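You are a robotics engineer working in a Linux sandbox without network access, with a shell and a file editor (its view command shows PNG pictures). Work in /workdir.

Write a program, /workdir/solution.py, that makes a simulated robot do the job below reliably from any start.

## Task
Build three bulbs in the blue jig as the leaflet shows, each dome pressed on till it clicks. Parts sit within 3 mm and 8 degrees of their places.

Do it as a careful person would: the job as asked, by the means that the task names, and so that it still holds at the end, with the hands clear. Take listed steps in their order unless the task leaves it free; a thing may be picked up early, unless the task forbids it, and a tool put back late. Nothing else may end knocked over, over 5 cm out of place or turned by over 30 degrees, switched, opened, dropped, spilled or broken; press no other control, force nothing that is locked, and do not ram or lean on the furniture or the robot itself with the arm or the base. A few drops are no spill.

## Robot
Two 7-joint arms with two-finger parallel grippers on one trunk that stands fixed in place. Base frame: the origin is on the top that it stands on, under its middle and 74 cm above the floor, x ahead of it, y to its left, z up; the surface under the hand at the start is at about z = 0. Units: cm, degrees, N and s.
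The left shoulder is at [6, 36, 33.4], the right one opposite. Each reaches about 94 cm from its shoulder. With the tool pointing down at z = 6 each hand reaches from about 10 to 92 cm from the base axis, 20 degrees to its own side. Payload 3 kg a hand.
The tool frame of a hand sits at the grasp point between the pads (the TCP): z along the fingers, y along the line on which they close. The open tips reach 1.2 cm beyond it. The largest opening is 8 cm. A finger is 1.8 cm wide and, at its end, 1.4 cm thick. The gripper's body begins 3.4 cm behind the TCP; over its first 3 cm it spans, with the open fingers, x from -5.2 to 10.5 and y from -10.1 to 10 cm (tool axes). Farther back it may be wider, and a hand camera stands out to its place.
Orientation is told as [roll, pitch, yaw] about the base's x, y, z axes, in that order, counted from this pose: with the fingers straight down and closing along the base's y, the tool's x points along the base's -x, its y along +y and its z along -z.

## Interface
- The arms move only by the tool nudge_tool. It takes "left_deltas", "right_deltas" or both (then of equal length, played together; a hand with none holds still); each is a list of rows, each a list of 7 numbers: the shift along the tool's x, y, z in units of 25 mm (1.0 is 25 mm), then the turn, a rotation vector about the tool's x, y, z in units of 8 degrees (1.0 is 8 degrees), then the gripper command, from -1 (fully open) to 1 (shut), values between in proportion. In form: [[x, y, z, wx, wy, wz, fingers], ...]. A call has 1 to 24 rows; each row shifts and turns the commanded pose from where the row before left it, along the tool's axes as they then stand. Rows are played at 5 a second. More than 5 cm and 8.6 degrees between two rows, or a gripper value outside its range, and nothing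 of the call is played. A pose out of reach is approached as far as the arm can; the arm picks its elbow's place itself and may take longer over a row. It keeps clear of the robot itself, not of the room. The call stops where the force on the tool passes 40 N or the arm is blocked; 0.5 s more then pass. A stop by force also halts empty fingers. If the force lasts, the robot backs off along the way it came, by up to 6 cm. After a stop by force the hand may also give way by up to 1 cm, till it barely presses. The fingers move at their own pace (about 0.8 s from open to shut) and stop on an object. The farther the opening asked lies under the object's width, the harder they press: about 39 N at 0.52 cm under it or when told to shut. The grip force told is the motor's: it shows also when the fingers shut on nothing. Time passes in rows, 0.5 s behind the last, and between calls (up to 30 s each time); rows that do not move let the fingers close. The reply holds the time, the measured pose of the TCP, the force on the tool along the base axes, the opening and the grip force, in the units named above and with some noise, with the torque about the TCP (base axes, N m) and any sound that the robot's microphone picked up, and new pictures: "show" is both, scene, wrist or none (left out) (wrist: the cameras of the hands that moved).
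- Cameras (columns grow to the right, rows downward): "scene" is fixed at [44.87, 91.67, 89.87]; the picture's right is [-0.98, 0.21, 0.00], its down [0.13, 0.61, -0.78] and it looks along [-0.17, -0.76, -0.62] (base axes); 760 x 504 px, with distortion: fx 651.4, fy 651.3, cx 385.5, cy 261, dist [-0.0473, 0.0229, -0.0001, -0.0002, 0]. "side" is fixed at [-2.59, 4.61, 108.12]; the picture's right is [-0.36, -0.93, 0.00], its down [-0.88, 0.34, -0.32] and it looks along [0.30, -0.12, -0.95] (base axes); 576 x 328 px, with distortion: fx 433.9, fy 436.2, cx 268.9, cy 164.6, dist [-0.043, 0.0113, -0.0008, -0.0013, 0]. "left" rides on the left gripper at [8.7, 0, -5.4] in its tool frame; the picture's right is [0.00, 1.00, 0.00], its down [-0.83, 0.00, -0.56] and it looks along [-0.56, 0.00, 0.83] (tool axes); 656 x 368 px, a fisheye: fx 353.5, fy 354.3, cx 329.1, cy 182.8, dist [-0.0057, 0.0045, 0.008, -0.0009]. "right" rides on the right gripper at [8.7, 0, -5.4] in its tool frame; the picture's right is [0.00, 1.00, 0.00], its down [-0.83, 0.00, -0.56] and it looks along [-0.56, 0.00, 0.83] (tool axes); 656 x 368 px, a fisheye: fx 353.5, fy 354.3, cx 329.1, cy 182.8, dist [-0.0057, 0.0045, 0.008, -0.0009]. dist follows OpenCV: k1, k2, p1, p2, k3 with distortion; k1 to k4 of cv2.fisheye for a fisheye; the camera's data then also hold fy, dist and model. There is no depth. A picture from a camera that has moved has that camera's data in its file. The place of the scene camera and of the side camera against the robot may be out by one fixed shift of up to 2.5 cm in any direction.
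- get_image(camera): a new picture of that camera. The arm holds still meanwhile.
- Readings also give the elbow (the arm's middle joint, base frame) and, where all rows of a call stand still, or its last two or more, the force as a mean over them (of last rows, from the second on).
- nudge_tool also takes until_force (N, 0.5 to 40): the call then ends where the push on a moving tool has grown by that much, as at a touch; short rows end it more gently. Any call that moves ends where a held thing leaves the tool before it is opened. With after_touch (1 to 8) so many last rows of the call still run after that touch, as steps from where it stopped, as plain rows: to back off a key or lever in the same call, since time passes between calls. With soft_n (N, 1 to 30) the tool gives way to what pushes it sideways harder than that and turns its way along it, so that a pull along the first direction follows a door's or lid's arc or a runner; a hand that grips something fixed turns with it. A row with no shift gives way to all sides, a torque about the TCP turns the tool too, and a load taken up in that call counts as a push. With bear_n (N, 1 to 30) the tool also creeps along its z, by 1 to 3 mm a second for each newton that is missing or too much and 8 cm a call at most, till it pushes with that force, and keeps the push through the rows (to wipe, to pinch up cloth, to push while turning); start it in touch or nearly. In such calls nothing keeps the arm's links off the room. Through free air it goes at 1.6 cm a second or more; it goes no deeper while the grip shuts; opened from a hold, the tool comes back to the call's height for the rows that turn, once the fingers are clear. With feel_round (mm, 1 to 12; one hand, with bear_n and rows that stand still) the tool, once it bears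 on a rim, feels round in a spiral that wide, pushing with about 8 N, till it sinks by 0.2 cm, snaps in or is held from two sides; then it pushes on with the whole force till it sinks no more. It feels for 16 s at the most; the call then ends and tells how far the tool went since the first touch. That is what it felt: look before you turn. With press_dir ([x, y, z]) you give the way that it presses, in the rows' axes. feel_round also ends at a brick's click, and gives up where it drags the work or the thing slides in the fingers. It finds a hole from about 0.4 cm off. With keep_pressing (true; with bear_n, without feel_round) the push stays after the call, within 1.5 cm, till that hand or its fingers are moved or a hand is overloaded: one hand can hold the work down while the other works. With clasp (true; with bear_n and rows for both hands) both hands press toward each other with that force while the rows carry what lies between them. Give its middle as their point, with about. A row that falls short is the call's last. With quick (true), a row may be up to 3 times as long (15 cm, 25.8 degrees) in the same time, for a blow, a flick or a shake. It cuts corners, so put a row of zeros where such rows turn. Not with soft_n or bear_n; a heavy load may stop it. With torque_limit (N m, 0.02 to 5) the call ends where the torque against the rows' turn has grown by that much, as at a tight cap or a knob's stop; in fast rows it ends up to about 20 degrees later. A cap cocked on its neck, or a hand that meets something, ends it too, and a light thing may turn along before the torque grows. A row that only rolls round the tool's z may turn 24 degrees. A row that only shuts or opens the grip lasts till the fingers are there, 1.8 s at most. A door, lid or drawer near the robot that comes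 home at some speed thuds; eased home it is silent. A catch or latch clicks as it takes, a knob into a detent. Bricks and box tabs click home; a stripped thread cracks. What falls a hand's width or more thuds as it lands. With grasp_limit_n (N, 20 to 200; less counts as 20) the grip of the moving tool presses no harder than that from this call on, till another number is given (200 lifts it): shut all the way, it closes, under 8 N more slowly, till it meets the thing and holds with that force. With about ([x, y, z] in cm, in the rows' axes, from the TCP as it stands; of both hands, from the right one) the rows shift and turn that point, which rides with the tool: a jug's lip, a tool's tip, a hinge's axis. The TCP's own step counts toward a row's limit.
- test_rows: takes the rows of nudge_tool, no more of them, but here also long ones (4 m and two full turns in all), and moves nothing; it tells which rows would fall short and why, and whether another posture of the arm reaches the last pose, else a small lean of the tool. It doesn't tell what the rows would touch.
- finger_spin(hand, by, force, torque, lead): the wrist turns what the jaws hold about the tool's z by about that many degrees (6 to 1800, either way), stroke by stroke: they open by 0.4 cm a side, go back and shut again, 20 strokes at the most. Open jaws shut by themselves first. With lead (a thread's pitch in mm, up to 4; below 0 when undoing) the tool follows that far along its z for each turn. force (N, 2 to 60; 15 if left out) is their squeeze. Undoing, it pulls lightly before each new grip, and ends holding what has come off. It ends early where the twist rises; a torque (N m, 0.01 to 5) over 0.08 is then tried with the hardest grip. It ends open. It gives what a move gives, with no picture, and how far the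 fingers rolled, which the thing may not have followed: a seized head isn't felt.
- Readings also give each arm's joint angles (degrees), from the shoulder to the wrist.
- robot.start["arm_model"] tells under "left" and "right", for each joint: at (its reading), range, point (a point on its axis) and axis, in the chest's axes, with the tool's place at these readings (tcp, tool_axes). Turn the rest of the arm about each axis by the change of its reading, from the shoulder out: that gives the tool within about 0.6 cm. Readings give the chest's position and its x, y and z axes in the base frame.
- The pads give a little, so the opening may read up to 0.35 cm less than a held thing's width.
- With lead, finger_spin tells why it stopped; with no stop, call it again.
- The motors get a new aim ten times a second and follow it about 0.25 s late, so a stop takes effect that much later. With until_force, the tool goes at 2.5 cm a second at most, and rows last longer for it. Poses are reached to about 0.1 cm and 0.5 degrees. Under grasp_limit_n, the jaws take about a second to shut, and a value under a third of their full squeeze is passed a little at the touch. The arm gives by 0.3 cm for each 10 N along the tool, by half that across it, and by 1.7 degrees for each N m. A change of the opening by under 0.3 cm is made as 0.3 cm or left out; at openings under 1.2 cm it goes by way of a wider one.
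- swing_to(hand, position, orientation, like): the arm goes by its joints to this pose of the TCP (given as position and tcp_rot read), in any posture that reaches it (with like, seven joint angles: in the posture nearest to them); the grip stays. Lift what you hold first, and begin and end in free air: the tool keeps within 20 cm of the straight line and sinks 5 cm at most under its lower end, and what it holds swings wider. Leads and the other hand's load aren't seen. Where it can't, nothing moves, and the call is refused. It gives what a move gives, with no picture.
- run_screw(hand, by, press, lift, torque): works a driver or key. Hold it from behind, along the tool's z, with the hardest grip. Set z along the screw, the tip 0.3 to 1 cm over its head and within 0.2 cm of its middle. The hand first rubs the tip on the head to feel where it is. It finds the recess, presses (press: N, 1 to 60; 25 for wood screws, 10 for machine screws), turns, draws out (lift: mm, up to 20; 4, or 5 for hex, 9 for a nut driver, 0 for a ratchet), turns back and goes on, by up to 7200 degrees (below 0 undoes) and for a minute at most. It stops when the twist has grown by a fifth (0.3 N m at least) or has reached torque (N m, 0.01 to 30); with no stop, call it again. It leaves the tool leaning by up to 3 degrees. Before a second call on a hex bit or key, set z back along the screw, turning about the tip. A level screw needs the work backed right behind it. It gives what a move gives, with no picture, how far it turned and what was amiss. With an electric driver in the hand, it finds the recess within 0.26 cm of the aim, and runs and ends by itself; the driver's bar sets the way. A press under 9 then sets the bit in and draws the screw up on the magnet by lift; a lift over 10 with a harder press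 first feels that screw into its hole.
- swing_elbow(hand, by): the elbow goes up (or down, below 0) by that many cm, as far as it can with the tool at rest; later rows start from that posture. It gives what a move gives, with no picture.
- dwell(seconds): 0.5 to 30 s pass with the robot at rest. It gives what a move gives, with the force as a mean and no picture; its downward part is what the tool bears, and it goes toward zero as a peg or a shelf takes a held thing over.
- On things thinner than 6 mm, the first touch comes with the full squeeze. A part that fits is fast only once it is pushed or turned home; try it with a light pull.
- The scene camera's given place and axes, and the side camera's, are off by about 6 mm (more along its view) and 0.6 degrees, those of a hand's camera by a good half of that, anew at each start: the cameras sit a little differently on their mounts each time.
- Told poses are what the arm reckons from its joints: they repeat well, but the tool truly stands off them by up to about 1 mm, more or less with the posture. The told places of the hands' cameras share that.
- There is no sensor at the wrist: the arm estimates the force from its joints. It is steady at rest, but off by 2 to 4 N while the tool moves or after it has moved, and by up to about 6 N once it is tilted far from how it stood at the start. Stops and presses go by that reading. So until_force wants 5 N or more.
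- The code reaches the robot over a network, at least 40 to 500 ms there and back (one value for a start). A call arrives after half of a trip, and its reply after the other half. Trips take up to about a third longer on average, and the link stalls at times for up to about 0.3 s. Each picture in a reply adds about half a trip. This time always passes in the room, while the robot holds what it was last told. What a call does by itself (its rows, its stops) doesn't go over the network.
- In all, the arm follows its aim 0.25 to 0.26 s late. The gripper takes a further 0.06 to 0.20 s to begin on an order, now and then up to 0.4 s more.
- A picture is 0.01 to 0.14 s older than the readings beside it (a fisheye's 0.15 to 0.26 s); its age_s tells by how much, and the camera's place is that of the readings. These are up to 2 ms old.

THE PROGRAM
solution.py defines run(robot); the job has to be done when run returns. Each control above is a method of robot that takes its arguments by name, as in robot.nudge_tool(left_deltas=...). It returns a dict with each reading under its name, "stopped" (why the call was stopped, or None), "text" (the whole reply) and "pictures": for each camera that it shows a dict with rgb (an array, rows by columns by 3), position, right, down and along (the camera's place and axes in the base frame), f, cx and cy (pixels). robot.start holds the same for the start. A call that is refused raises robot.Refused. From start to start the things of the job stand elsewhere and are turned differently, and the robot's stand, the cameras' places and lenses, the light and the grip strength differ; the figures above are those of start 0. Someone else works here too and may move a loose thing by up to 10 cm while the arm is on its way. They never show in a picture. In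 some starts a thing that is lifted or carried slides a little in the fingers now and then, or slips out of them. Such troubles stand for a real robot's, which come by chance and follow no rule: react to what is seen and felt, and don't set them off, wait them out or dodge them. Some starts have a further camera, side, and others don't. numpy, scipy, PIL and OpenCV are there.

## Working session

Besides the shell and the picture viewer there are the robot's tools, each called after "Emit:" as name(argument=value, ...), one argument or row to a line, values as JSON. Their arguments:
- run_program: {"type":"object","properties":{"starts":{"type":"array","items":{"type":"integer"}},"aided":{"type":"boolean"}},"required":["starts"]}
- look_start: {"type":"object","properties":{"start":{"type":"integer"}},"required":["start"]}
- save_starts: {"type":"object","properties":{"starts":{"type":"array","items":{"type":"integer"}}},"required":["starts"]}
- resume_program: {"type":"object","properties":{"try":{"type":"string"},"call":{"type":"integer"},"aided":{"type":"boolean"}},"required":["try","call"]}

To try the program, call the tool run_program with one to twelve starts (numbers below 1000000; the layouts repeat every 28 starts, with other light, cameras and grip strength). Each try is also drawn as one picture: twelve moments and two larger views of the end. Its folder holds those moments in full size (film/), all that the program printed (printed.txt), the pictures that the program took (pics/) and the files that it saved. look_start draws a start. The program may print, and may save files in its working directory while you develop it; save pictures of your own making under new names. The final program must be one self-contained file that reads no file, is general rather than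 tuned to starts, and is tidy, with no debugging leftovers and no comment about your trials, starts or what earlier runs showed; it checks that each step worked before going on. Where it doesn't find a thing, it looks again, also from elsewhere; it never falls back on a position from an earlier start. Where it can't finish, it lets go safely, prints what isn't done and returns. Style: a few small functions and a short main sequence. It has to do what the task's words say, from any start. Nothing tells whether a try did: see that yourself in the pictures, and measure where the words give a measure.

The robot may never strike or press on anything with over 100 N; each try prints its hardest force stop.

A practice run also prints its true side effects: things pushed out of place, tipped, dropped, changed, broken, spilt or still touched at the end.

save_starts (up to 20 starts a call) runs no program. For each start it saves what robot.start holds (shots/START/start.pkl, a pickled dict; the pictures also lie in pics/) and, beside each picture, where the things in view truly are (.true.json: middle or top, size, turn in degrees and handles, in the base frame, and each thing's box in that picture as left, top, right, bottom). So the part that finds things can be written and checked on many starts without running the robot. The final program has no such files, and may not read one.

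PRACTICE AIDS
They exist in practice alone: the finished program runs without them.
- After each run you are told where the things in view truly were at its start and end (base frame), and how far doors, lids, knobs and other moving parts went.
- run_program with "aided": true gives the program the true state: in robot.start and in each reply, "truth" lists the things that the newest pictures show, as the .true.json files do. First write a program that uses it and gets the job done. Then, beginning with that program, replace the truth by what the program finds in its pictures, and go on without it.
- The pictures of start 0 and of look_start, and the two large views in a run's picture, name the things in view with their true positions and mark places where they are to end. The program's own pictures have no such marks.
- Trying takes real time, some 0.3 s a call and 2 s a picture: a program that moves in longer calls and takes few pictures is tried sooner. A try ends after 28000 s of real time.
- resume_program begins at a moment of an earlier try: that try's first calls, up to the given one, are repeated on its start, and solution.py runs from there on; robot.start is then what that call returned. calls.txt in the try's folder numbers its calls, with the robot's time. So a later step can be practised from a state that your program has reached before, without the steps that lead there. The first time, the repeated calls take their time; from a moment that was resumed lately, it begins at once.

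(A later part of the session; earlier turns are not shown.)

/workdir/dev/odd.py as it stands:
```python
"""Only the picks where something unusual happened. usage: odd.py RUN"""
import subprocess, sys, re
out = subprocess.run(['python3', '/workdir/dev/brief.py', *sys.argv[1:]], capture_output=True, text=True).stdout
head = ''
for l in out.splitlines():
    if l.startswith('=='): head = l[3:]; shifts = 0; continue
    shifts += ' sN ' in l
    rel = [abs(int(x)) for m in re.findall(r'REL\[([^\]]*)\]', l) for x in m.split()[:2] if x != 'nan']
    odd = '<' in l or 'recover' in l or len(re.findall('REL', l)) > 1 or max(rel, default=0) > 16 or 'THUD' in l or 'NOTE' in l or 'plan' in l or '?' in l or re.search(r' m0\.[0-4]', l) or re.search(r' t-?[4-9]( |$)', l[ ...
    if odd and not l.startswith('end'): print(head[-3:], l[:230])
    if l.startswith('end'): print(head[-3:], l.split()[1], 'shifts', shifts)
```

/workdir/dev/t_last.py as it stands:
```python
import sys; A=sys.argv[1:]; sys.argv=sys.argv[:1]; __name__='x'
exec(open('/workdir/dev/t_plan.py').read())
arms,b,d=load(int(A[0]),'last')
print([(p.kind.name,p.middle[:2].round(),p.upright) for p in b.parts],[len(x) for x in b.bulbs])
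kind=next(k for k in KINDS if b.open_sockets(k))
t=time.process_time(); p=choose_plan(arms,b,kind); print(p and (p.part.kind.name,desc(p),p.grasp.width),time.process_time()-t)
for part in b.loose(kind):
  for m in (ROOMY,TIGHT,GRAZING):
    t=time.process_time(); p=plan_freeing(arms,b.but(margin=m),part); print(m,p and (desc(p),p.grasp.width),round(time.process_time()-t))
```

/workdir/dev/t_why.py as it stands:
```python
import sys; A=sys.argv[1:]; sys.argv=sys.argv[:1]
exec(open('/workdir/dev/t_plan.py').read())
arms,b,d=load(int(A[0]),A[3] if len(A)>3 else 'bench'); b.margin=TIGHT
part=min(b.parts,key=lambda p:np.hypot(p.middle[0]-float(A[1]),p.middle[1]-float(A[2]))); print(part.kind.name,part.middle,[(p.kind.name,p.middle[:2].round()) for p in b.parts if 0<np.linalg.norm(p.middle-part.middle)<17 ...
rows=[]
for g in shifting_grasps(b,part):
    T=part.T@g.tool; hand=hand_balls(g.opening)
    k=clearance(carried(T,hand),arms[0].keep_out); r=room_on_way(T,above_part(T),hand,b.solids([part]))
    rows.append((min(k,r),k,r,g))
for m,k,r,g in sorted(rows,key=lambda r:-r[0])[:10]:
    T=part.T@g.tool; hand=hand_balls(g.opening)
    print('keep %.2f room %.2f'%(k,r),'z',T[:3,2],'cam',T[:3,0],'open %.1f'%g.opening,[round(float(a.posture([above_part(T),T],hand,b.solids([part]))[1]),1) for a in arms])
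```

Emit:
run_program(
  starts=[136,137,138,139,141,148,156,160,163,142,147,155],
  aided=true,
)

```text
start 136: the program ran to its end; ended at 1036 s after 520 calls; force stops 0; side effects: none; picture: runs/024_start136/film.png
truly, at the start (base frame, cm): bulb body middle [42.9, 19.4, 3.4], turned -34.0 degrees; bulb driver middle [10.7, 19.6, 1.5], turned -134.0 degrees; diode plate middle [16.0, -16.7, 0.7], turned 126.0 degrees; bulb body middle [24.3, -2.3, 3.4], turned 74.0 degrees; bulb driver middle [12.6, -7.6, 1.5], turned 43.0 degrees; diode plate middle [42.1, -14.0, 0.7], turned -38.0 degrees; bulb body middle [23.4, 11.4, 2.0], turned 16.0 degrees; bulb driver middle [17.6, 24.8, 1.5], turned -137.0 degrees; diode plate middle [24.0, -33.0, 0.7], turned -172.0 degrees; opal dome middle [24.9, -24.5, 2.1], turned -85.0 degrees; opal dome middle [39.0, 1.9, 2.1], turned -48.0 degrees; opal dome middle [40.7, -34.3, 2.1], turned -95.0 degrees; leaflet middle [59.1, 3.1, 13.3], turned -90.0 degrees
truly, at the end (base frame, cm): bulb body middle [29.2, -11.8, 4.6], turned -89.0 degrees; bulb driver middle [29.2, -3.0, 5.5], turned -90.0 degrees; diode plate middle [29.2, -3.0, 7.8], turned 162.0 degrees; bulb body middle [29.2, 5.8, 4.6], turned -90.0 degrees; bulb driver middle [29.2, 5.8, 5.5], turned -90.0 degrees; diode plate middle [29.2, -11.7, 7.8], turned -67.0 degrees; bulb body middle [29.2, -3.0, 4.6], turned -90.0 degrees; bulb driver middle [29.2, -11.8, 5.5], turned -90.0 degrees; diode plate middle [29.3, 5.8, 7.8], turned -113.0 degrees; opal dome middle [29.2, -3.0, 9.4], turned -113.0 degrees; opal dome middle [29.2, -11.8, 9.4], turned 43.0 degrees; opal dome middle [29.2, 5.8, 9.4], turned -35.0 degrees

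start 137: the program ran to its end; ended at 745 s after 446 calls; force stops 0; side effects: none; picture: runs/024_start137/film.png
truly, at the start (base frame, cm): bulb body middle [42.6, 6.4, 3.4], turned -44.0 degrees; bulb driver middle [44.6, 14.9, 1.5], turned 13.0 degrees; diode plate middle [44.5, -40.6, 0.7], turned 63.0 degrees; bulb body middle [27.7, 21.8, 4.0], turned -75.0 degrees; bulb driver middle [13.8, -8.3, 1.5], turned -159.0 degrees; diode plate middle [37.9, -57.1, 0.7], turned -150.0 degrees; bulb body middle [28.1, 7.9, 4.0], turned -3.0 degrees; bulb driver middle [19.9, -3.2, 1.5], turned -171.0 degrees; diode plate middle [27.7, -36.8, 0.7], turned 146.0 degrees; opal dome middle [16.1, -21.5, 2.1], turned -81.0 degrees; opal dome middle [23.0, -60.2, 2.1], turned -152.0 degrees; opal dome middle [40.8, -15.3, 2.1], turned 160.0 degrees; leaflet middle [59.9, -12.9, 13.3], turned -95.0 degrees; scrap tray middle [32.2, 46.0, 1.5], turned -90.0 degrees
truly, at the end (base frame, cm): bulb body middle [29.2, -4.2, 4.6], turned -89.0 degrees; diode plate middle [29.2, -13.0, 7.8], turned 91.0 degrees; bulb body middle [29.2, -13.0, 4.6], turned -91.0 degrees; diode plate middle [29.2, -21.8, 7.8], turned -120.0 degrees; bulb body middle [29.2, -21.8, 4.6], turned -90.0 degrees; diode plate middle [29.2, -4.1, 7.8], turned -124.0 degrees; opal dome middle [29.2, -4.2, 9.4], turned -50.0 degrees; opal dome middle [29.2, -21.8, 9.4], turned -32.0 degrees; opal dome middle [29.2, -13.0, 9.4], turned 129.0 degrees

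start 138: the program ran to its end; ended at 824 s after 464 calls; force stops 0; side effects: none; picture: runs/024_start138/film.png
truly, at the start (base frame, cm): bulb body middle [25.2, 14.7, 4.0], turned -139.0 degrees; bulb driver middle [25.4, 36.5, 2.1], turned 29.0 degrees; diode plate middle [11.9, -21.7, 0.7], turned -49.0 degrees; bulb body middle [45.6, 35.5, 3.4], turned 104.0 degrees; bulb driver middle [31.2, 24.8, 2.1], turned -107.0 degrees; diode plate middle [47.9, -36.4, 0.7], turned 168.0 degrees; bulb body middle [14.9, 6.4, 3.4], turned -133.0 degrees; bulb driver middle [18.1, 29.1, 1.5], turned -149.0 degrees; diode plate middle [24.6, -35.2, 0.7], turned -79.0 degrees; opal dome middle [19.1, -10.4, 2.1], turned 85.0 degrees; opal dome middle [36.4, -1.7, 2.1], turned 129.0 degrees; opal dome middle [37.8, -16.7, 2.1], turned 58.0 degrees; leaflet middle [54.1, -8.2, 13.3], turned -92.0 degrees; scrap tray middle [32.2, 56.0, 1.5], turned -90.0 degrees
truly, at the end (base frame, cm): bulb body middle [29.2, -3.0, 4.6], turned -89.0 degrees; bulb driver middle [29.2, -11.8, 5.5], turned -93.0 degrees; diode plate middle [29.2, -11.9, 7.8], turned -21.0 degrees; bulb body middle [29.2, -11.8, 4.6], turned 87.0 degrees; bulb driver middle [29.2, 5.8, 5.5], turned -90.0 degrees; diode plate middle [29.2, 5.7, 7.8], turned -161.0 degrees; bulb body middle [29.2, 5.8, 4.6], turned -90.0 degrees; bulb driver middle [29.2, -3.0, 5.5], turned -89.0 degrees; diode plate middle [29.3, -3.1, 7.8], turned -15.0 degrees; opal dome middle [29.2, -11.8, 9.4], turned 22.0 degrees; opal dome middle [29.2, 5.8, 9.4], turned -171.0 degrees; opal dome middle [29.2, -3.0, 9.4], turned -31.0 degrees

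start 139: the program ran to its end; ended at 839 s after 460 calls; force stops 0; side effects: none; picture: runs/024_start139/film.png
truly, at the start (base frame, cm): bulb body middle [42.7, 6.7, 3.4], turned 121.0 degrees; bulb driver middle [37.7, 3.4, 0.5], turned 94.0 degrees; diode plate middle [23.3, -44.1, 0.7], turned -134.0 degrees; bulb body middle [32.2, 23.3, 3.4], turned 148.0 degrees; bulb driver middle [15.1, 8.3, 1.5], turned 34.0 degrees; diode plate middle [35.7, -41.6, 0.7], turned 179.0 degrees; bulb body middle [28.7, -3.0, 4.0], turned 111.0 degrees; bulb driver middle [43.2, -12.8, 1.5], turned -143.0 degrees; diode plate middle [27.6, -64.0, 0.7], turned 73.0 degrees; opal dome middle [17.2, -22.8, 2.1], turned -26.0 degrees; opal dome middle [39.8, -26.7, 2.1], turned -23.0 degrees; opal dome middle [50.8, -51.3, 2.1], turned 17.0 degrees; leaflet middle [59.6, -20.2, 13.3], turned -89.0 degrees; scrap tray middle [32.2, 36.0, 1.5], turned -90.0 degrees; leaflet middle [60.0, 63.0, 13.3], turned -90.0 degrees
truly, at the end (base frame, cm): bulb body middle [29.2, -23.0, 4.6], turned 89.0 degrees; bulb driver middle [29.2, -31.9, 5.5], turned -91.0 degrees; diode plate middle [29.2, -14.3, 7.8], turned -135.0 degrees; bulb body middle [29.2, -31.8, 4.6], turned 89.0 degrees; bulb driver middle [29.2, -14.2, 5.5], turned -90.0 degrees; diode plate middle [29.2, -31.8, 7.8], turned -153.0 degrees; bulb body middle [29.2, -14.2, 4.6], turned 90.0 degrees; bulb driver middle [29.2, -23.0, 5.5], turned -91.0 degrees; diode plate middle [29.1, -23.0, 7.8], turned 136.0 degrees; opal dome middle [29.2, -23.0, 9.4], turned -86.0 degrees; opal dome middle [29.2, -14.2, 9.4], turned 97.0 degrees; opal dome middle [29.2, -31.8, 9.4], turned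 137.0 degrees

start 141: the program ran to its end; ended at 743 s after 426 calls; force stops 0; side effects: none; picture: runs/024_start141/film.png
truly, at the start (base frame, cm): bulb body middle [18.4, 4.2, 3.4], turned -85.0 degrees; bulb driver middle [46.6, -21.0, 1.5], turned 167.0 degrees; diode plate middle [40.2, -25.3, 0.7], turned -142.0 degrees; bulb body middle [42.6, 3.5, 3.4], turned -177.0 degrees; bulb driver middle [9.1, 14.7, 1.5], turned -56.0 degrees; diode plate middle [20.0, -54.0, 0.7], turned -141.0 degrees; bulb body middle [26.6, 21.5, 3.4], turned 66.0 degrees; bulb driver middle [28.0, 6.6, 2.1], turned 98.0 degrees; diode plate middle [19.1, -32.5, 0.7], turned -147.0 degrees; opal dome middle [15.4, -23.4, 2.1], turned 173.0 degrees; opal dome middle [41.5, -41.4, 2.1], turned -128.0 degrees; opal dome middle [30.9, -41.4, 2.1], turned 59.0 degrees; leaflet middle [60.1, -16.6, 13.3], turned -86.0 degrees; scrap tray middle [32.2, 36.0, 1.5], turned -90.0 degrees
truly, at the end (base frame, cm): bulb body middle [29.2, -14.2, 4.6], turned -85.0 degrees; bulb driver middle [29.2, -23.0, 5.5], turned -89.0 degrees; diode plate middle [29.3, -14.2, 7.8], turned -75.0 degrees; bulb body middle [29.2, -23.0, 4.6], turned 91.0 degrees; bulb driver middle [29.2, -31.8, 5.5], turned -90.0 degrees; diode plate middle [29.2, -31.9, 7.8], turned -76.0 degrees; bulb body middle [29.2, -31.8, 4.6], turned 90.0 degrees; bulb driver middle [29.2, -14.2, 5.5], turned -85.0 degrees; diode plate middle [29.3, -22.9, 7.8], turned -175.0 degrees; opal dome middle [29.2, -14.2, 9.4], turned -122.0 degrees; opal dome middle [29.2, -23.0, 9.4], turned -37.0 degrees; opal dome middle [29.2, -31.8, 9.4], turned 58.0 degrees

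start 148: the program ran to its end; ended at 1112 s after 597 calls; force stops 0; side effects: none; picture: runs/024_start148/film.png
truly, at the start (base frame, cm): bulb body middle [11.4, -6.8, 3.4], turned -177.0 degrees; bulb driver middle [40.7, -5.0, 1.5], turned -128.0 degrees; diode plate middle [21.5, -44.2, 0.7], turned 109.0 degrees; bulb body middle [42.8, -42.1, 3.4], turned 116.0 degrees; bulb driver middle [16.5, -51.2, 1.5], turned -131.0 degrees; diode plate middle [7.0, -69.2, 0.7], turned -125.0 degrees; bulb body middle [44.3, -21.6, 3.4], turned -138.0 degrees; bulb driver middle [13.3, -27.1, 1.5], turned -2.0 degrees; diode plate middle [7.2, -52.9, 0.7], turned -146.0 degrees; opal dome middle [38.6, -31.0, 2.1], turned -112.0 degrees; opal dome middle [40.7, -68.9, 2.1], turned -124.0 degrees; opal dome middle [50.8, -73.6, 2.1], turned 20.0 degrees; scrap tray middle [32.2, 16.0, 1.5], turned -90.0 degrees
truly, at the end (base frame, cm): bulb body middle [29.2, -43.0, 4.6], turned -89.0 degrees; bulb driver middle [29.2, -43.0, 5.5], turned -88.0 degrees; diode plate middle [29.1, -43.0, 7.8], turned -159.0 degrees; bulb body middle [29.2, -51.8, 4.6], turned 90.0 degrees; bulb body middle [29.2, -34.2, 4.6], turned -90.0 degrees; bulb driver middle [29.1, -34.2, 5.5], turned -90.0 degrees; diode plate middle [29.2, -51.8, 7.8], turned -85.0 degrees; opal dome middle [29.2, -43.0, 9.4], turned -110.0 degrees; opal dome middle [29.2, -51.8, 9.4], turned -154.0 degrees; opal dome middle [29.2, -34.2, 9.4], turned 111.0 degrees

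start 156: the program ran to its end; ended at 902 s after 508 calls; force stops 0; side effects: none; picture: runs/024_start156/film.png
truly, at the start (base frame, cm): bulb body middle [41.3, -26.1, 3.4], turned 100.0 degrees; bulb driver middle [53.1, -10.6, 1.5], turned -151.0 degrees; diode plate middle [24.5, -61.8, 0.7], turned 41.0 degrees; bulb body middle [3.7, -17.2, 3.4], turned -53.0 degrees; bulb driver middle [32.6, -16.2, 2.1], turned 172.0 degrees; diode plate middle [42.0, -44.6, 0.7], turned -86.0 degrees; bulb body middle [33.7, -36.8, 3.4], turned -28.0 degrees; bulb driver middle [17.4, -31.5, 1.5], turned -160.0 degrees; diode plate middle [23.1, -78.2, 0.7], turned 129.0 degrees; opal dome middle [42.8, -67.7, 2.1], turned 92.0 degrees; opal dome middle [20.7, -88.8, 2.1], turned 65.0 degrees; opal dome middle [9.7, -54.3, 2.1], turned -133.0 degrees; leaflet middle [59.3, -41.7, 13.3], turned -85.0 degrees; scrap tray middle [32.2, 16.0, 1.5], turned -90.0 degrees
truly, at the end (base frame, cm): bulb body middle [29.2, -34.2, 4.6], turned 90.0 degrees; diode plate middle [29.3, -43.0, 7.8], turned 43.0 degrees; bulb body middle [29.2, -51.8, 4.6], turned -89.0 degrees; bulb driver middle [29.2, -42.9, 5.5], turned -88.0 degrees; diode plate middle [29.2, -34.2, 7.8], turned -55.0 degrees; bulb body middle [29.2, -43.0, 4.6], turned -89.0 degrees; bulb driver middle [29.2, -51.8, 5.5], turned -89.0 degrees; diode plate middle [29.1, -51.8, 7.8], turned 156.0 degrees; opal dome middle [29.2, -34.2, 9.4], turned 153.0 degrees; opal dome middle [29.2, -43.0, 9.4], turned 66.0 degrees; opal dome middle [29.2, -51.8, 9.4], turned -132.0 degrees

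start 160: the program ran to its end; ended at 863 s after 475 calls; force stops 0; side effects: none; picture: runs/024_start160/film.png
truly, at the start (base frame, cm): bulb body middle [21.9, 19.1, 3.4], turned 178.0 degrees; bulb driver middle [37.8, 7.6, 1.5], turned 46.0 degrees; diode plate middle [30.0, -49.9, 0.7], turned 4.0 degrees; bulb body middle [39.4, -27.6, 3.4], turned -104.0 degrees; bulb driver middle [39.4, -5.6, 1.5], turned 89.0 degrees; diode plate middle [18.1, -28.7, 0.7], turned -106.0 degrees; bulb body middle [15.4, 5.7, 3.4], turned -112.0 degrees; bulb driver middle [24.4, 1.4, 2.1], turned -107.0 degrees; diode plate middle [26.6, -72.3, 0.7], turned -180.0 degrees; opal dome middle [14.6, -16.8, 2.1], turned -165.0 degrees; opal dome middle [44.5, -50.5, 2.1], turned 110.0 degrees; opal dome middle [3.5, -63.3, 2.1], turned 73.0 degrees; leaflet middle [60.4, -10.5, 13.3], turned -85.0 degrees
truly, at the end (base frame, cm): bulb body middle [29.2, -31.8, 4.6], turned 90.0 degrees; bulb driver middle [29.2, -31.8, 5.5], turned -90.0 degrees; diode plate middle [29.2, -23.0, 7.8], turned 71.0 degrees; bulb body middle [29.2, -23.0, 4.6], turned -89.0 degrees; bulb driver middle [29.2, -22.9, 5.5], turned -87.0 degrees; diode plate middle [29.2, -14.2, 7.8], turned -105.0 degrees; bulb body middle [29.2, -14.2, 4.6], turned -91.0 degrees; bulb driver middle [29.2, -14.2, 5.5], turned -91.0 degrees; diode plate middle [29.3, -31.7, 7.8], turned -150.0 degrees; opal dome middle [29.2, -14.2, 9.4], turned -165.0 degrees; opal dome middle [29.2, -31.8, 9.4], turned 173.0 degrees; opal dome middle [29.2, -23.0, 9.4], turned -139.0 degrees

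start 163: the program ran to its end; ended at 1035 s after 452 calls; force stops 1, the hardest at 40 N; side effects: none; picture: runs/024_start163/film.png
truly, at the start (base frame, cm): bulb body middle [41.9, 32.2, 3.4], turned 151.0 degrees; bulb driver middle [38.0, 46.5, 1.5], turned -89.0 degrees; diode plate middle [16.7, -7.2, 0.7], turned 81.0 degrees; bulb body middle [10.8, 6.4, 3.4], turned 156.0 degrees; bulb driver middle [32.6, 12.4, 0.5], turned -150.0 degrees; diode plate middle [19.2, -38.1, 0.7], turned 48.0 degrees; bulb body middle [35.3, -10.0, 2.0], turned 111.0 degrees; bulb driver middle [22.7, 3.0, 1.5], turned -116.0 degrees; diode plate middle [23.1, -22.7, 0.7], turned 180.0 degrees; opal dome middle [44.3, -10.6, 2.1], turned 152.0 degrees; opal dome middle [41.3, -26.6, 2.1], turned 7.0 degrees; opal dome middle [32.9, -40.9, 2.1], turned 69.0 degrees; leaflet middle [61.5, -9.2, 13.3], turned -92.0 degrees
truly, at the end (base frame, cm): bulb body middle [29.2, -11.8, 4.6], turned 89.0 degrees; bulb driver middle [29.2, -3.0, 5.5], turned -90.0 degrees; diode plate middle [13.9, -13.0, 0.7], turned 52.0 degrees; bulb body middle [29.2, -3.0, 4.6], turned -90.0 degrees; bulb driver middle [32.6, 12.4, 0.5], turned -150.0 degrees; diode plate middle [19.2, -38.1, 0.7], turned 48.0 degrees; bulb body middle [29.2, 5.8, 4.6], turned 89.0 degrees; bulb driver middle [29.2, 5.8, 5.5], turned -91.0 degrees; diode plate middle [43.8, -1.0, 0.7], turned -151.0 degrees; opal dome middle [12.0, 12.9, 2.1], turned -118.0 degrees; opal dome middle [41.3, -26.6, 2.1], turned 7.0 degrees; opal dome middle [32.9, -40.9, 2.1], turned 69.0 degrees
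Not finished, as no driver can be brought into the jig: socket 1 lacks its plate, dome; socket 2 lacks its plate, dome; socket 3 lacks its driver, plate, dome.

start 142: the program ran to its end; ended at 828 s after 473 calls; force stops 0; side effects: none; picture: runs/024_start142/film.png
truly, at the start (base frame, cm): bulb body middle [50.8, 42.7, 3.4], turned -103.0 degrees; bulb driver middle [32.4, 30.1, 2.1], turned 158.0 degrees; diode plate middle [43.4, 5.6, 0.7], turned 179.0 degrees; bulb body middle [50.4, 30.8, 3.4], turned -31.0 degrees; bulb driver middle [42.1, 38.6, 1.5], turned 39.0 degrees; diode plate middle [12.4, 1.2, 0.7], turned 20.0 degrees; bulb body middle [13.4, 24.8, 3.4], turned 113.0 degrees; bulb driver middle [41.7, 53.8, 1.5], turned 53.0 degrees; diode plate middle [2.4, -23.8, 0.7], turned 141.0 degrees; opal dome middle [38.9, -4.0, 2.1], turned -25.0 degrees; opal dome middle [21.4, -9.4, 2.1], turned 52.0 degrees; opal dome middle [28.6, -26.1, 2.1], turned -102.0 degrees; scrap tray middle [32.2, 66.0, 1.5], turned -90.0 degrees; leaflet middle [59.9, 2.4, 13.3], turned -93.0 degrees
truly, at the end (base frame, cm): bulb body middle [29.2, 7.0, 4.6], turned -90.0 degrees; bulb driver middle [29.2, 15.8, 5.5], turned -90.0 degrees; diode plate middle [29.2, 7.0, 7.8], turned -160.0 degrees; bulb body middle [29.2, -1.8, 4.6], turned -90.0 degrees; bulb driver middle [29.2, -1.9, 5.5], turned -90.0 degrees; diode plate middle [29.2, 15.9, 7.8], turned -98.0 degrees; bulb body middle [29.2, 15.8, 4.6], turned 90.0 degrees; diode plate middle [29.2, -1.8, 7.8], turned 134.0 degrees; opal dome middle [29.2, 7.0, 9.4], turned 6.0 degrees; opal dome middle [29.2, -1.8, 9.4], turned 82.0 degrees; opal dome middle [29.2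, 15.8, 9.4], turned -71.0 degrees

start 147: the program ran to its end; ended at 871 s after 475 calls; force stops 0; side effects: none; picture: runs/024_start147/film.png
truly, at the start (base frame, cm): bulb body middle [23.7, 14.7, 3.4], turned -107.0 degrees; bulb driver middle [42.9, 47.9, 1.5], turned -132.0 degrees; diode plate middle [35.4, -14.5, 0.7], turned 128.0 degrees; bulb body middle [36.6, 17.9, 3.4], turned 59.0 degrees; bulb driver middle [37.3, 9.4, 1.5], turned 29.0 degrees; diode plate middle [24.5, -25.4, 0.7], turned 106.0 degrees; bulb body middle [14.7, 25.2, 3.4], turned -92.0 degrees; bulb driver middle [45.2, 35.9, 1.5], turned 89.0 degrees; diode plate middle [12.3, 1.4, 0.7], turned 116.0 degrees; opal dome middle [22.7, -37.8, 2.1], turned -84.0 degrees; opal dome middle [42.9, -33.1, 2.1], turned -142.0 degrees; opal dome middle [37.8, -1.5, 2.1], turned -107.0 degrees; leaflet middle [58.2, -3.2, 13.3], turned -100.0 degrees
truly, at the end (base frame, cm): bulb body middle [29.2, 7.0, 4.6], turned -90.0 degrees; bulb driver middle [29.2, 15.8, 5.5], turned -90.0 degrees; diode plate middle [29.2, -1.8, 7.8], turned 124.0 degrees; bulb body middle [29.2, 15.8, 4.6], turned 90.0 degrees; bulb driver middle [29.2, -1.8, 5.5], turned -91.0 degrees; diode plate middle [29.2, 15.8, 7.8], turned 136.0 degrees; bulb body middle [29.2, -1.8, 4.6], turned -91.0 degrees; bulb driver middle [29.2, 7.0, 5.5], turned -90.0 degrees; diode plate middle [29.2, 7.0, 7.8], turned -4.0 degrees; opal dome middle [29.2, -1.8, 9.4], turned -115.0 degrees; opal dome middle [29.2, 15.8, 9.4], turned -82.0 degrees; opal dome middle [29.2, 7.0, 9.4], turned 164.0 degrees

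start 155: the program ran to its end; ended at 843 s after 502 calls; force stops 0; side effects: none; picture: runs/024_start155/film.png
truly, at the start (base frame, cm): bulb body middle [4.8, -22.1, 3.4], turned 52.0 degrees; bulb driver middle [30.3, -15.9, 2.1], turned 157.0 degrees; diode plate middle [22.2, -64.9, 0.7], turned 102.0 degrees; bulb body middle [40.7, -30.0, 3.4], turned -29.0 degrees; bulb driver middle [20.9, -30.8, 1.5], turned 111.0 degrees; diode plate middle [20.0, -81.8, 0.7], turned -143.0 degrees; bulb body middle [23.1, 3.6, 3.4], turned -117.0 degrees; bulb driver middle [31.6, -7.1, 2.1], turned 131.0 degrees; diode plate middle [47.6, -71.3, 0.7], turned -100.0 degrees; opal dome middle [31.0, -63.2, 2.1], turned 109.0 degrees; opal dome middle [4.2, -56.8, 2.1], turned 95.0 degrees; opal dome middle [47.8, -54.9, 2.1], turned -60.0 degrees; leaflet middle [58.9, -24.8, 13.3], turned -92.0 degrees
truly, at the end (base frame, cm): bulb body middle [29.2, -46.8, 4.6], turned -89.0 degrees; bulb driver middle [29.2, -29.2, 5.5], turned -89.0 degrees; diode plate middle [29.2, -29.2, 7.8], turned 163.0 degrees; bulb body middle [29.2, -29.2, 4.6], turned -89.0 degrees; bulb driver middle [29.2, -38.0, 5.5], turned -90.0 degrees; diode plate middle [29.2, -46.7, 7.8], turned -115.0 degrees; bulb body middle [29.2, -38.0, 4.6], turned 90.0 degrees; bulb driver middle [29.2, -46.8, 5.5], turned -90.0 degrees; diode plate middle [29.2, -38.0, 7.8], turned -70.0 degrees; opal dome middle [29.2, -46.8, 9.4], turned 139.0 degrees; opal dome middle [29.2, -38.0, 9.4], turned 155.0 degrees; opal dome middle [29.2, -29.2, 9.4], turned -29.0 degrees
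```

```bash
cd /workdir; python3 dev/odd.py 024 | cut -c1-220; python3 dev/t_last.py 163; python3 dev/t_why.py 163 32.6 12.4 last
```

```text
136 64 l driver (13,-8) sN c6.6 m0.99 !-0.02 <the body is gone> recover search t-34
136 1035.5s shifts 6
137  search <the body can't be made out> recover search
137 744.8s shifts 2
138 215 r driver (26,37) sN c13.4 NO <there is no clear way> recover search
138 220 r driver (26,37) sN c12.9 NO <there is no clear way> recover search
138 225 l driver (26,37) sN c14.2 RR m0.47 !0.02
138 305 l plate (25,-35) s1 c4.5 !8.55 LEFT THE <the plate has slipped out of the fingers> recover search
138 325 l plate (25,-35) s1 c4.2 m0.62 REL[-20 3 12] !7.10 !z9.92 p0.00
138 824.2s shifts 4
139 839.3s shifts 2
141 84 l body (18,4) s0 c3.8 m0.89 REL[5 1 3] !1.17 t4 t3
141 742.9s shifts 1
142 337 l plate (2,-24) sN c15.4 m0.45 !-0.02
142 827.9s shifts 4
147 418 l dome (23,-38) sN c10.2 NO <there is no clear way> recover search
147 870.7s shifts 5
148 132 l driver (13,-27) sN c21.3 RRRR <the left arm finds no way> recover search
148 144 l driver (13,-27) sN c23.3 m0.84 !0.03 <the body is gone> recover search t42
148 1112.1s shifts 6
155 445 r dome (4,-57) s1 c9.7 !z6.14 BLOCKED <something is in the way to the dome> recover search
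155 842.7s shifts 2
156 902.3s shifts 3
160 62 l plate (18,-29) sN c10.1 m0.40 !0.01 <the body is gone> recover search t69
160 97 r body (15,6) s0 c3.6 m0.87 REL[8 2 -5] !2.71 m0.85 REL[1 2 -8] !1.17 t0 t-2
160 863.1s shifts 2
163 85 l driver (32,14) sN c19.1 !z1.54 <something is in the way to the driver> recover search
163 95 r driver (32,14) sN c19.3 !z1.8 <something is in the way to the driver> recover search
163 108 r driver (32,14) sN c16.5 !z1.55 <something is in the way to the driver> recover search
163 118 l driver (32,14) sN c19.1 !z1.54 <something is in the way to the driver> recover search
163 131 l driver (32,14) sN c22.9 !z1.54 <something is in the way to the driver> recover search
163 141 r driver (32,14) sN c23.3 !z1.79 <something is in the way to the driver> recover search
163 154 r driver (32,14) sN c20.5 !z1.55 <something is in the way to the driver> recover search
163 164 l driver (32,14) sN c22.2 !z1.53 PASSED <something is in the way to the driver> recover search
163 177 r driver (32,14) sN c14.0 !z1.95 <something is in the way to the driver> recover search
163 191 l driver (32,14) sN c14.0 !z2.06 <something is in the way to the driver> recover search
163 204 r driver (32,14) sN c17.6 !z2.25 <something is in the way to the driver> recover search
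163 218 l driver (32,14) sN c18.0 !z2.25 <something is in the way to the driver> recover search t-24
163 1034.9s shifts 17
[('dome', array([ 33., -41.]), np.True_), ('plate', array([ 19., -38.]), np.True_), ('dome', array([ 41., -27.]), np.True_), ('driver', array([33., 12.]), np.False_), ('dome', array([12., 13.]), np.True_), ('plate', array([44., -1.]), np.True_), ('plate', array([ 14., -13.]), np.True_)] [2, 2, 1]
None 0.41899484200000003
0.35 None 0
0.05 None 0
-0.4 None 0
driver [32.55 12.31  0.45] []
keep 8.00 room -1.44 z [-0. -0. -1.] cam [-0.5   0.87  0.  ] open 3.7 [1.5, 1.2]
keep 8.00 room -1.44 z [-0. -0. -1.] cam [-0.5   0.87  0.  ] open 2.5 [1.5, 1.2]
keep 8.00 room -1.44 z [-0. -0. -1.] cam [ 0.5  -0.87  0.  ] open 3.7 [1.9, 0.7]
keep 8.00 room -1.44 z [-0. -0. -1.] cam [ 0.5  -0.87  0.  ] open 2.5 [1.9, 0.7]
keep 8.00 room -2.71 z [-0.38  0.66 -0.64] cam [-0.32  0.56  0.77] open 3.7 [0.7, 1.2]
keep 8.00 room -2.71 z [-0.38  0.66 -0.64] cam [-0.32  0.56  0.77] open 2.5 [0.7, 1.2]
keep 8.00 room -3.48 z [-0.25  0.43 -0.87] cam [ 0.43 -0.75 -0.5 ] open 3.7 [1.0, 0.8]
keep 8.00 room -3.48 z [-0.25  0.43 -0.87] cam [ 0.43 -0.75 -0.5 ] open 2.5 [1.0, 0.8]
keep 8.00 room -inf z [-0.42  0.73 -0.54] cam [-0.27  0.47  0.84] open 3.7 [0.7, 1.6]
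keep 8.00 room -inf z [-0.42  0.73 -0.54] cam [ 0.27 -0.47 -0.84] open 3.7 [1.0, 1.5]
```

```bash
cd /workdir && cat dev/lib.py | head -60; ls runs/024_start163 | head -80 | tr '\n' ' '; sed -n 1,200p runs/024_start163/log.txt | cut -c1-170 | grep -n -i -E "driver" | head -30
```

```text
import pickle, time, glob, json, sys, os
for _f in sorted(glob.glob('/workdir/src/*.py')): exec(compile(open(_f).read(), _f, 'exec'))
np.set_printoptions(precision=2, suppress=True, linewidth=200)
def loadview(f, off=None):
    d = pickle.load(open(f, 'rb')); v = View(d['pic'], tool=pose(d['p'], d['R'])); v.d = d
    if off is not None: v.T = v.told @ twist(off)
    return v
def draw(view, pts, centre=None, size=200, s=4, gain=1.0, col=None):
    im = np.clip(view.rgb[:, :, ::-1] * gain, 0, 255).astype(np.uint8)
    px = [view.project(p) if p.shape[-1] == 3 else p for p in pts]
    c = np.concatenate([p.reshape(-1, 2) for p in px]).mean(0) if centre is None else view.project(centre)
    w, h = (size, size) if np.isscalar(size) else size
    o = np.round(c - [w / 2, h / 2])
    M = np.array([[s, 0, -o[0] * s], [0, s, -o[1] * s]], float)
    im = cv2.warpAffine(im, M, (int(w * s), int(h * s)), flags=cv2.INTER_CUBIC)
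    cols = [(0, 0, 255), (0, 255, 0), (255, 255, 0), (255, 0, 255), (0, 255, 255), (255, 128, 0)]
    for i, p in enumerate(px):
        for q in p.reshape(-1, 2): cv2.circle(im, tuple(int(a) for a in np.round((q - o) * s * 4)), 4, cols[i % 6], -1, cv2.LINE_AA, 2)
    return im[::-1, ::-1].copy()
def sheet(ims, cols, out='/workdir/dev/m1.png'):
    h = max(i.shape[0] for i in ims); w = max(i.shape[1] for i in ims)
    ims = [cv2.copyMakeBorder(i, 0, h - i.shape[0], 0, w - i.shape[1], 0) for i in ims]
    while len(ims) % cols: ims.append(ims[0] * 0)
    cv2.imwrite(out, np.vstack([np.hstack(ims[i:i + cols]) for i in range(0, len(ims), cols)]))
def mkview(d, off=None):
    v = View(d['pic']); v.tool = pose(d['p'], d['R']); v.d = d
    if off is not None: v.T = v.told @ twist(off)
    if 'w' in d: hide_fingers(v, v.tool, d['w'])
    return v
def loadview(f, off=None): return mkview(pickle.load(open(f, 'rb')), off)
def show_edges(v, shape, T, size=260, s=2.5, gain=1.0, centre=None):
    e = shape(apply(inv(T), v.eye)); P = apply(T, e[:, 0]); ok = v.shows(v.project(P))
    return draw(v, [P[~ok], P[ok]], size=size, s=s, gain=gain, centre=centre)
def things(d):
    tr=d.get('truth') or []
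    return tr['things'] if isinstance(tr,dict) else tr
def runview(run, n, mount=True):
    d = pickle.load(open(sorted(glob.glob(f'/workdir/runs/*{run}/v{n:03d}.pkl'))[-1], 'rb')); v = mkview(d)
    if mount: v.T = v.told @ d['mount']
    return v
def calls_of(run):
    f=open(sorted(glob.glob(f'/workdir/runs/*{run}/calls.pkl'))[-1],'rb'); out=[]
    try:
        while True: out.append(pickle.load(f))
    except EOFError: return out
bench.pkl calls.pkl calls.txt film film.png last.pkl log.txt pics printed.txt solution.py trace.txt v001.pkl v002.pkl v003.pkl v004.pkl v005.pkl v006.pkl v007.pkl v008.pkl v009.pkl v010.pkl v011.pkl v012.pkl v013.pkl v014.pkl v015.pkl v016.pkl v017.pkl v018.pkl v019.pkl v020.pkl v021.pkl v022.pkl v023.pkl v024.pkl v025.pkl v026.pkl v027.pkl v028.pkl v029.pkl v030.pkl v031.pkl v032.pkl v033.pkl v034.pkl v035.pkl v036.pkl v037.pkl v038.pkl v039.pkl v040.pkl v041.pkl v042.pkl v043.pkl v044.pkl v045.pkl v046.pkl v047.pkl v048.pkl v049.pkl v050.pkl v051.pkl v052.pkl v053.pkl v054.pkl v055.pkl v056.pkl v057.pkl v058.pkl v059.pkl v060.pkl v061.pkl v062.pkl v063.pkl v064.pkl v065.pkl v066.pkl v067.pkl v068.pkl v069.pkl 20:  61  104.0  search   [body driver plate dome] [29.24 -3.03 -0.  ] 36
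22:  61  104.0  inspect   <driver [22.65  2.96  0.  ] yaw-118 tilt0.0 m0.92 d43>
24:  64  115.5  pick  <plan left <driver [22.8   2.95  0.  ] yaw-116 tilt0.0 m0.92 d23> cost5.1 sockNone goal[44.    0.97  0.  ] g[ 0.  0. 90.]>
26:  68  123.8    REFIT driver True moved [ 0.02 -0.01  0.  ] err [ 0.12 -0.06  0.  ] tilt 0.0/0 yaw -115/-116.0
27:  74  135.6  set_down  <plan left <driver [22.82  2.94  0.  ] yaw-115 tilt0.0 m0.92 d23> cost5.1 sockNone goal[44.    0.97  0.  ] g[ 0.  0. 90.]>
29:  76  136.8    HELD driver m0.99 w1.49 prior err [-0.12  0.   -0.01] err [-0.04  0.08  0.01] tilt 0.2/0 yaw -150/-151.0
31:  81  144.9  inspect   <driver [31.98 13.69  0.45] yaw-150 tilt90.0 m0.99 d22>
33:  85  159.9  pick  <plan left <driver [31.98 13.69  0.45] yaw-149 tilt90.0 m1.00 d21> cost19.1 sockNone goal[42.71 10.2   0.45] g[ 69. -69.  69.]>
35:  89  176.1    REFIT driver True moved [-0.01 -0.02  0.  ] err [ 0.12 -0.03 -0.05] tilt 90.0/90 yaw -150/-150.0
37:  91  181.9    STUCK something is in the way to the driver
39:  92  184.0    search   [body driver plate dome] [32.93 12.05  1.54] 36
40:  92  184.0  inspect   <driver [31.97 13.67  0.45] yaw-150 tilt90.0 m1.00 d21>
42:  95  196.9  pick  <plan right <driver [31.97 13.64  0.45] yaw-149 tilt90.0 m1.00 d21> cost19.3 sockNone goal[42.71 10.2   0.45] g[ 69. -69.  69.]>
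44: 102  223.9    REFIT driver True moved [-0.18 -0.    0.  ] err [-0.04 -0.05 -0.05] tilt 90.0/90 yaw -149/-150.0
46: 104  229.6    STUCK something is in the way to the driver
48: 105  231.4    search   [body driver plate dome] [32.77 12.02  1.8 ] 36
49: 105  231.4  inspect   <driver [31.79 13.64  0.45] yaw-149 tilt90.0 m1.00 d21>
51: 108  250.1  pick  <plan right <driver [31.83 13.64  0.45] yaw-150 tilt90.0 m1.00 d22> cost16.5 sockNone goal[46.75 22.27  0.45] g[ 69.  69. -69.]>
53: 112  264.7    REFIT driver True moved [-0.05 -0.02  0.  ] err [-0.05 -0.06 -0.05] tilt 90.0/90 yaw -149/-150.0
55: 114  270.4    STUCK something is in the way to the driver
57: 115  272.5    search   [body driver plate dome] [32.82 11.98  1.55] 36
58: 115  272.5  inspect   <driver [31.78 13.62  0.45] yaw-149 tilt90.0 m1.00 d22>
60: 118  287.5  pick  <plan left <driver [31.88 13.63  0.45] yaw-151 tilt90.0 m1.00 d22> cost19.1 sockNone goal[46.77 22.25  0.45] g[ 69.  69. -69.]>
62: 125  311.2    REFIT driver True moved [0.1  0.06 0.  ] err [ 0.13 -0.01 -0.05] tilt 90.0/90 yaw -150/-150.0
64: 127  316.9    STUCK something is in the way to the driver
66: 128  319.0    search   [body driver plate dome] [32.9  12.08  1.54] 36
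67: 128  319.0  inspect   <driver [31.98 13.69  0.45] yaw-150 tilt90.0 m1.00 d22>
69: 131  340.5  pick  <plan left <driver [31.97 13.68  0.45] yaw-149 tilt90.0 m1.00 d21> cost22.9 sockNone goal[42.71 10.2   0.45] g[ 69. -69.  69.]>
71: 135  359.0    REFIT driver True moved [-0.02 -0.01  0.  ] err [ 0.1  -0.03 -0.05] tilt 90.0/90 yaw -150/-150.0
73: 137  364.7    STUCK something is in the way to the driver
```

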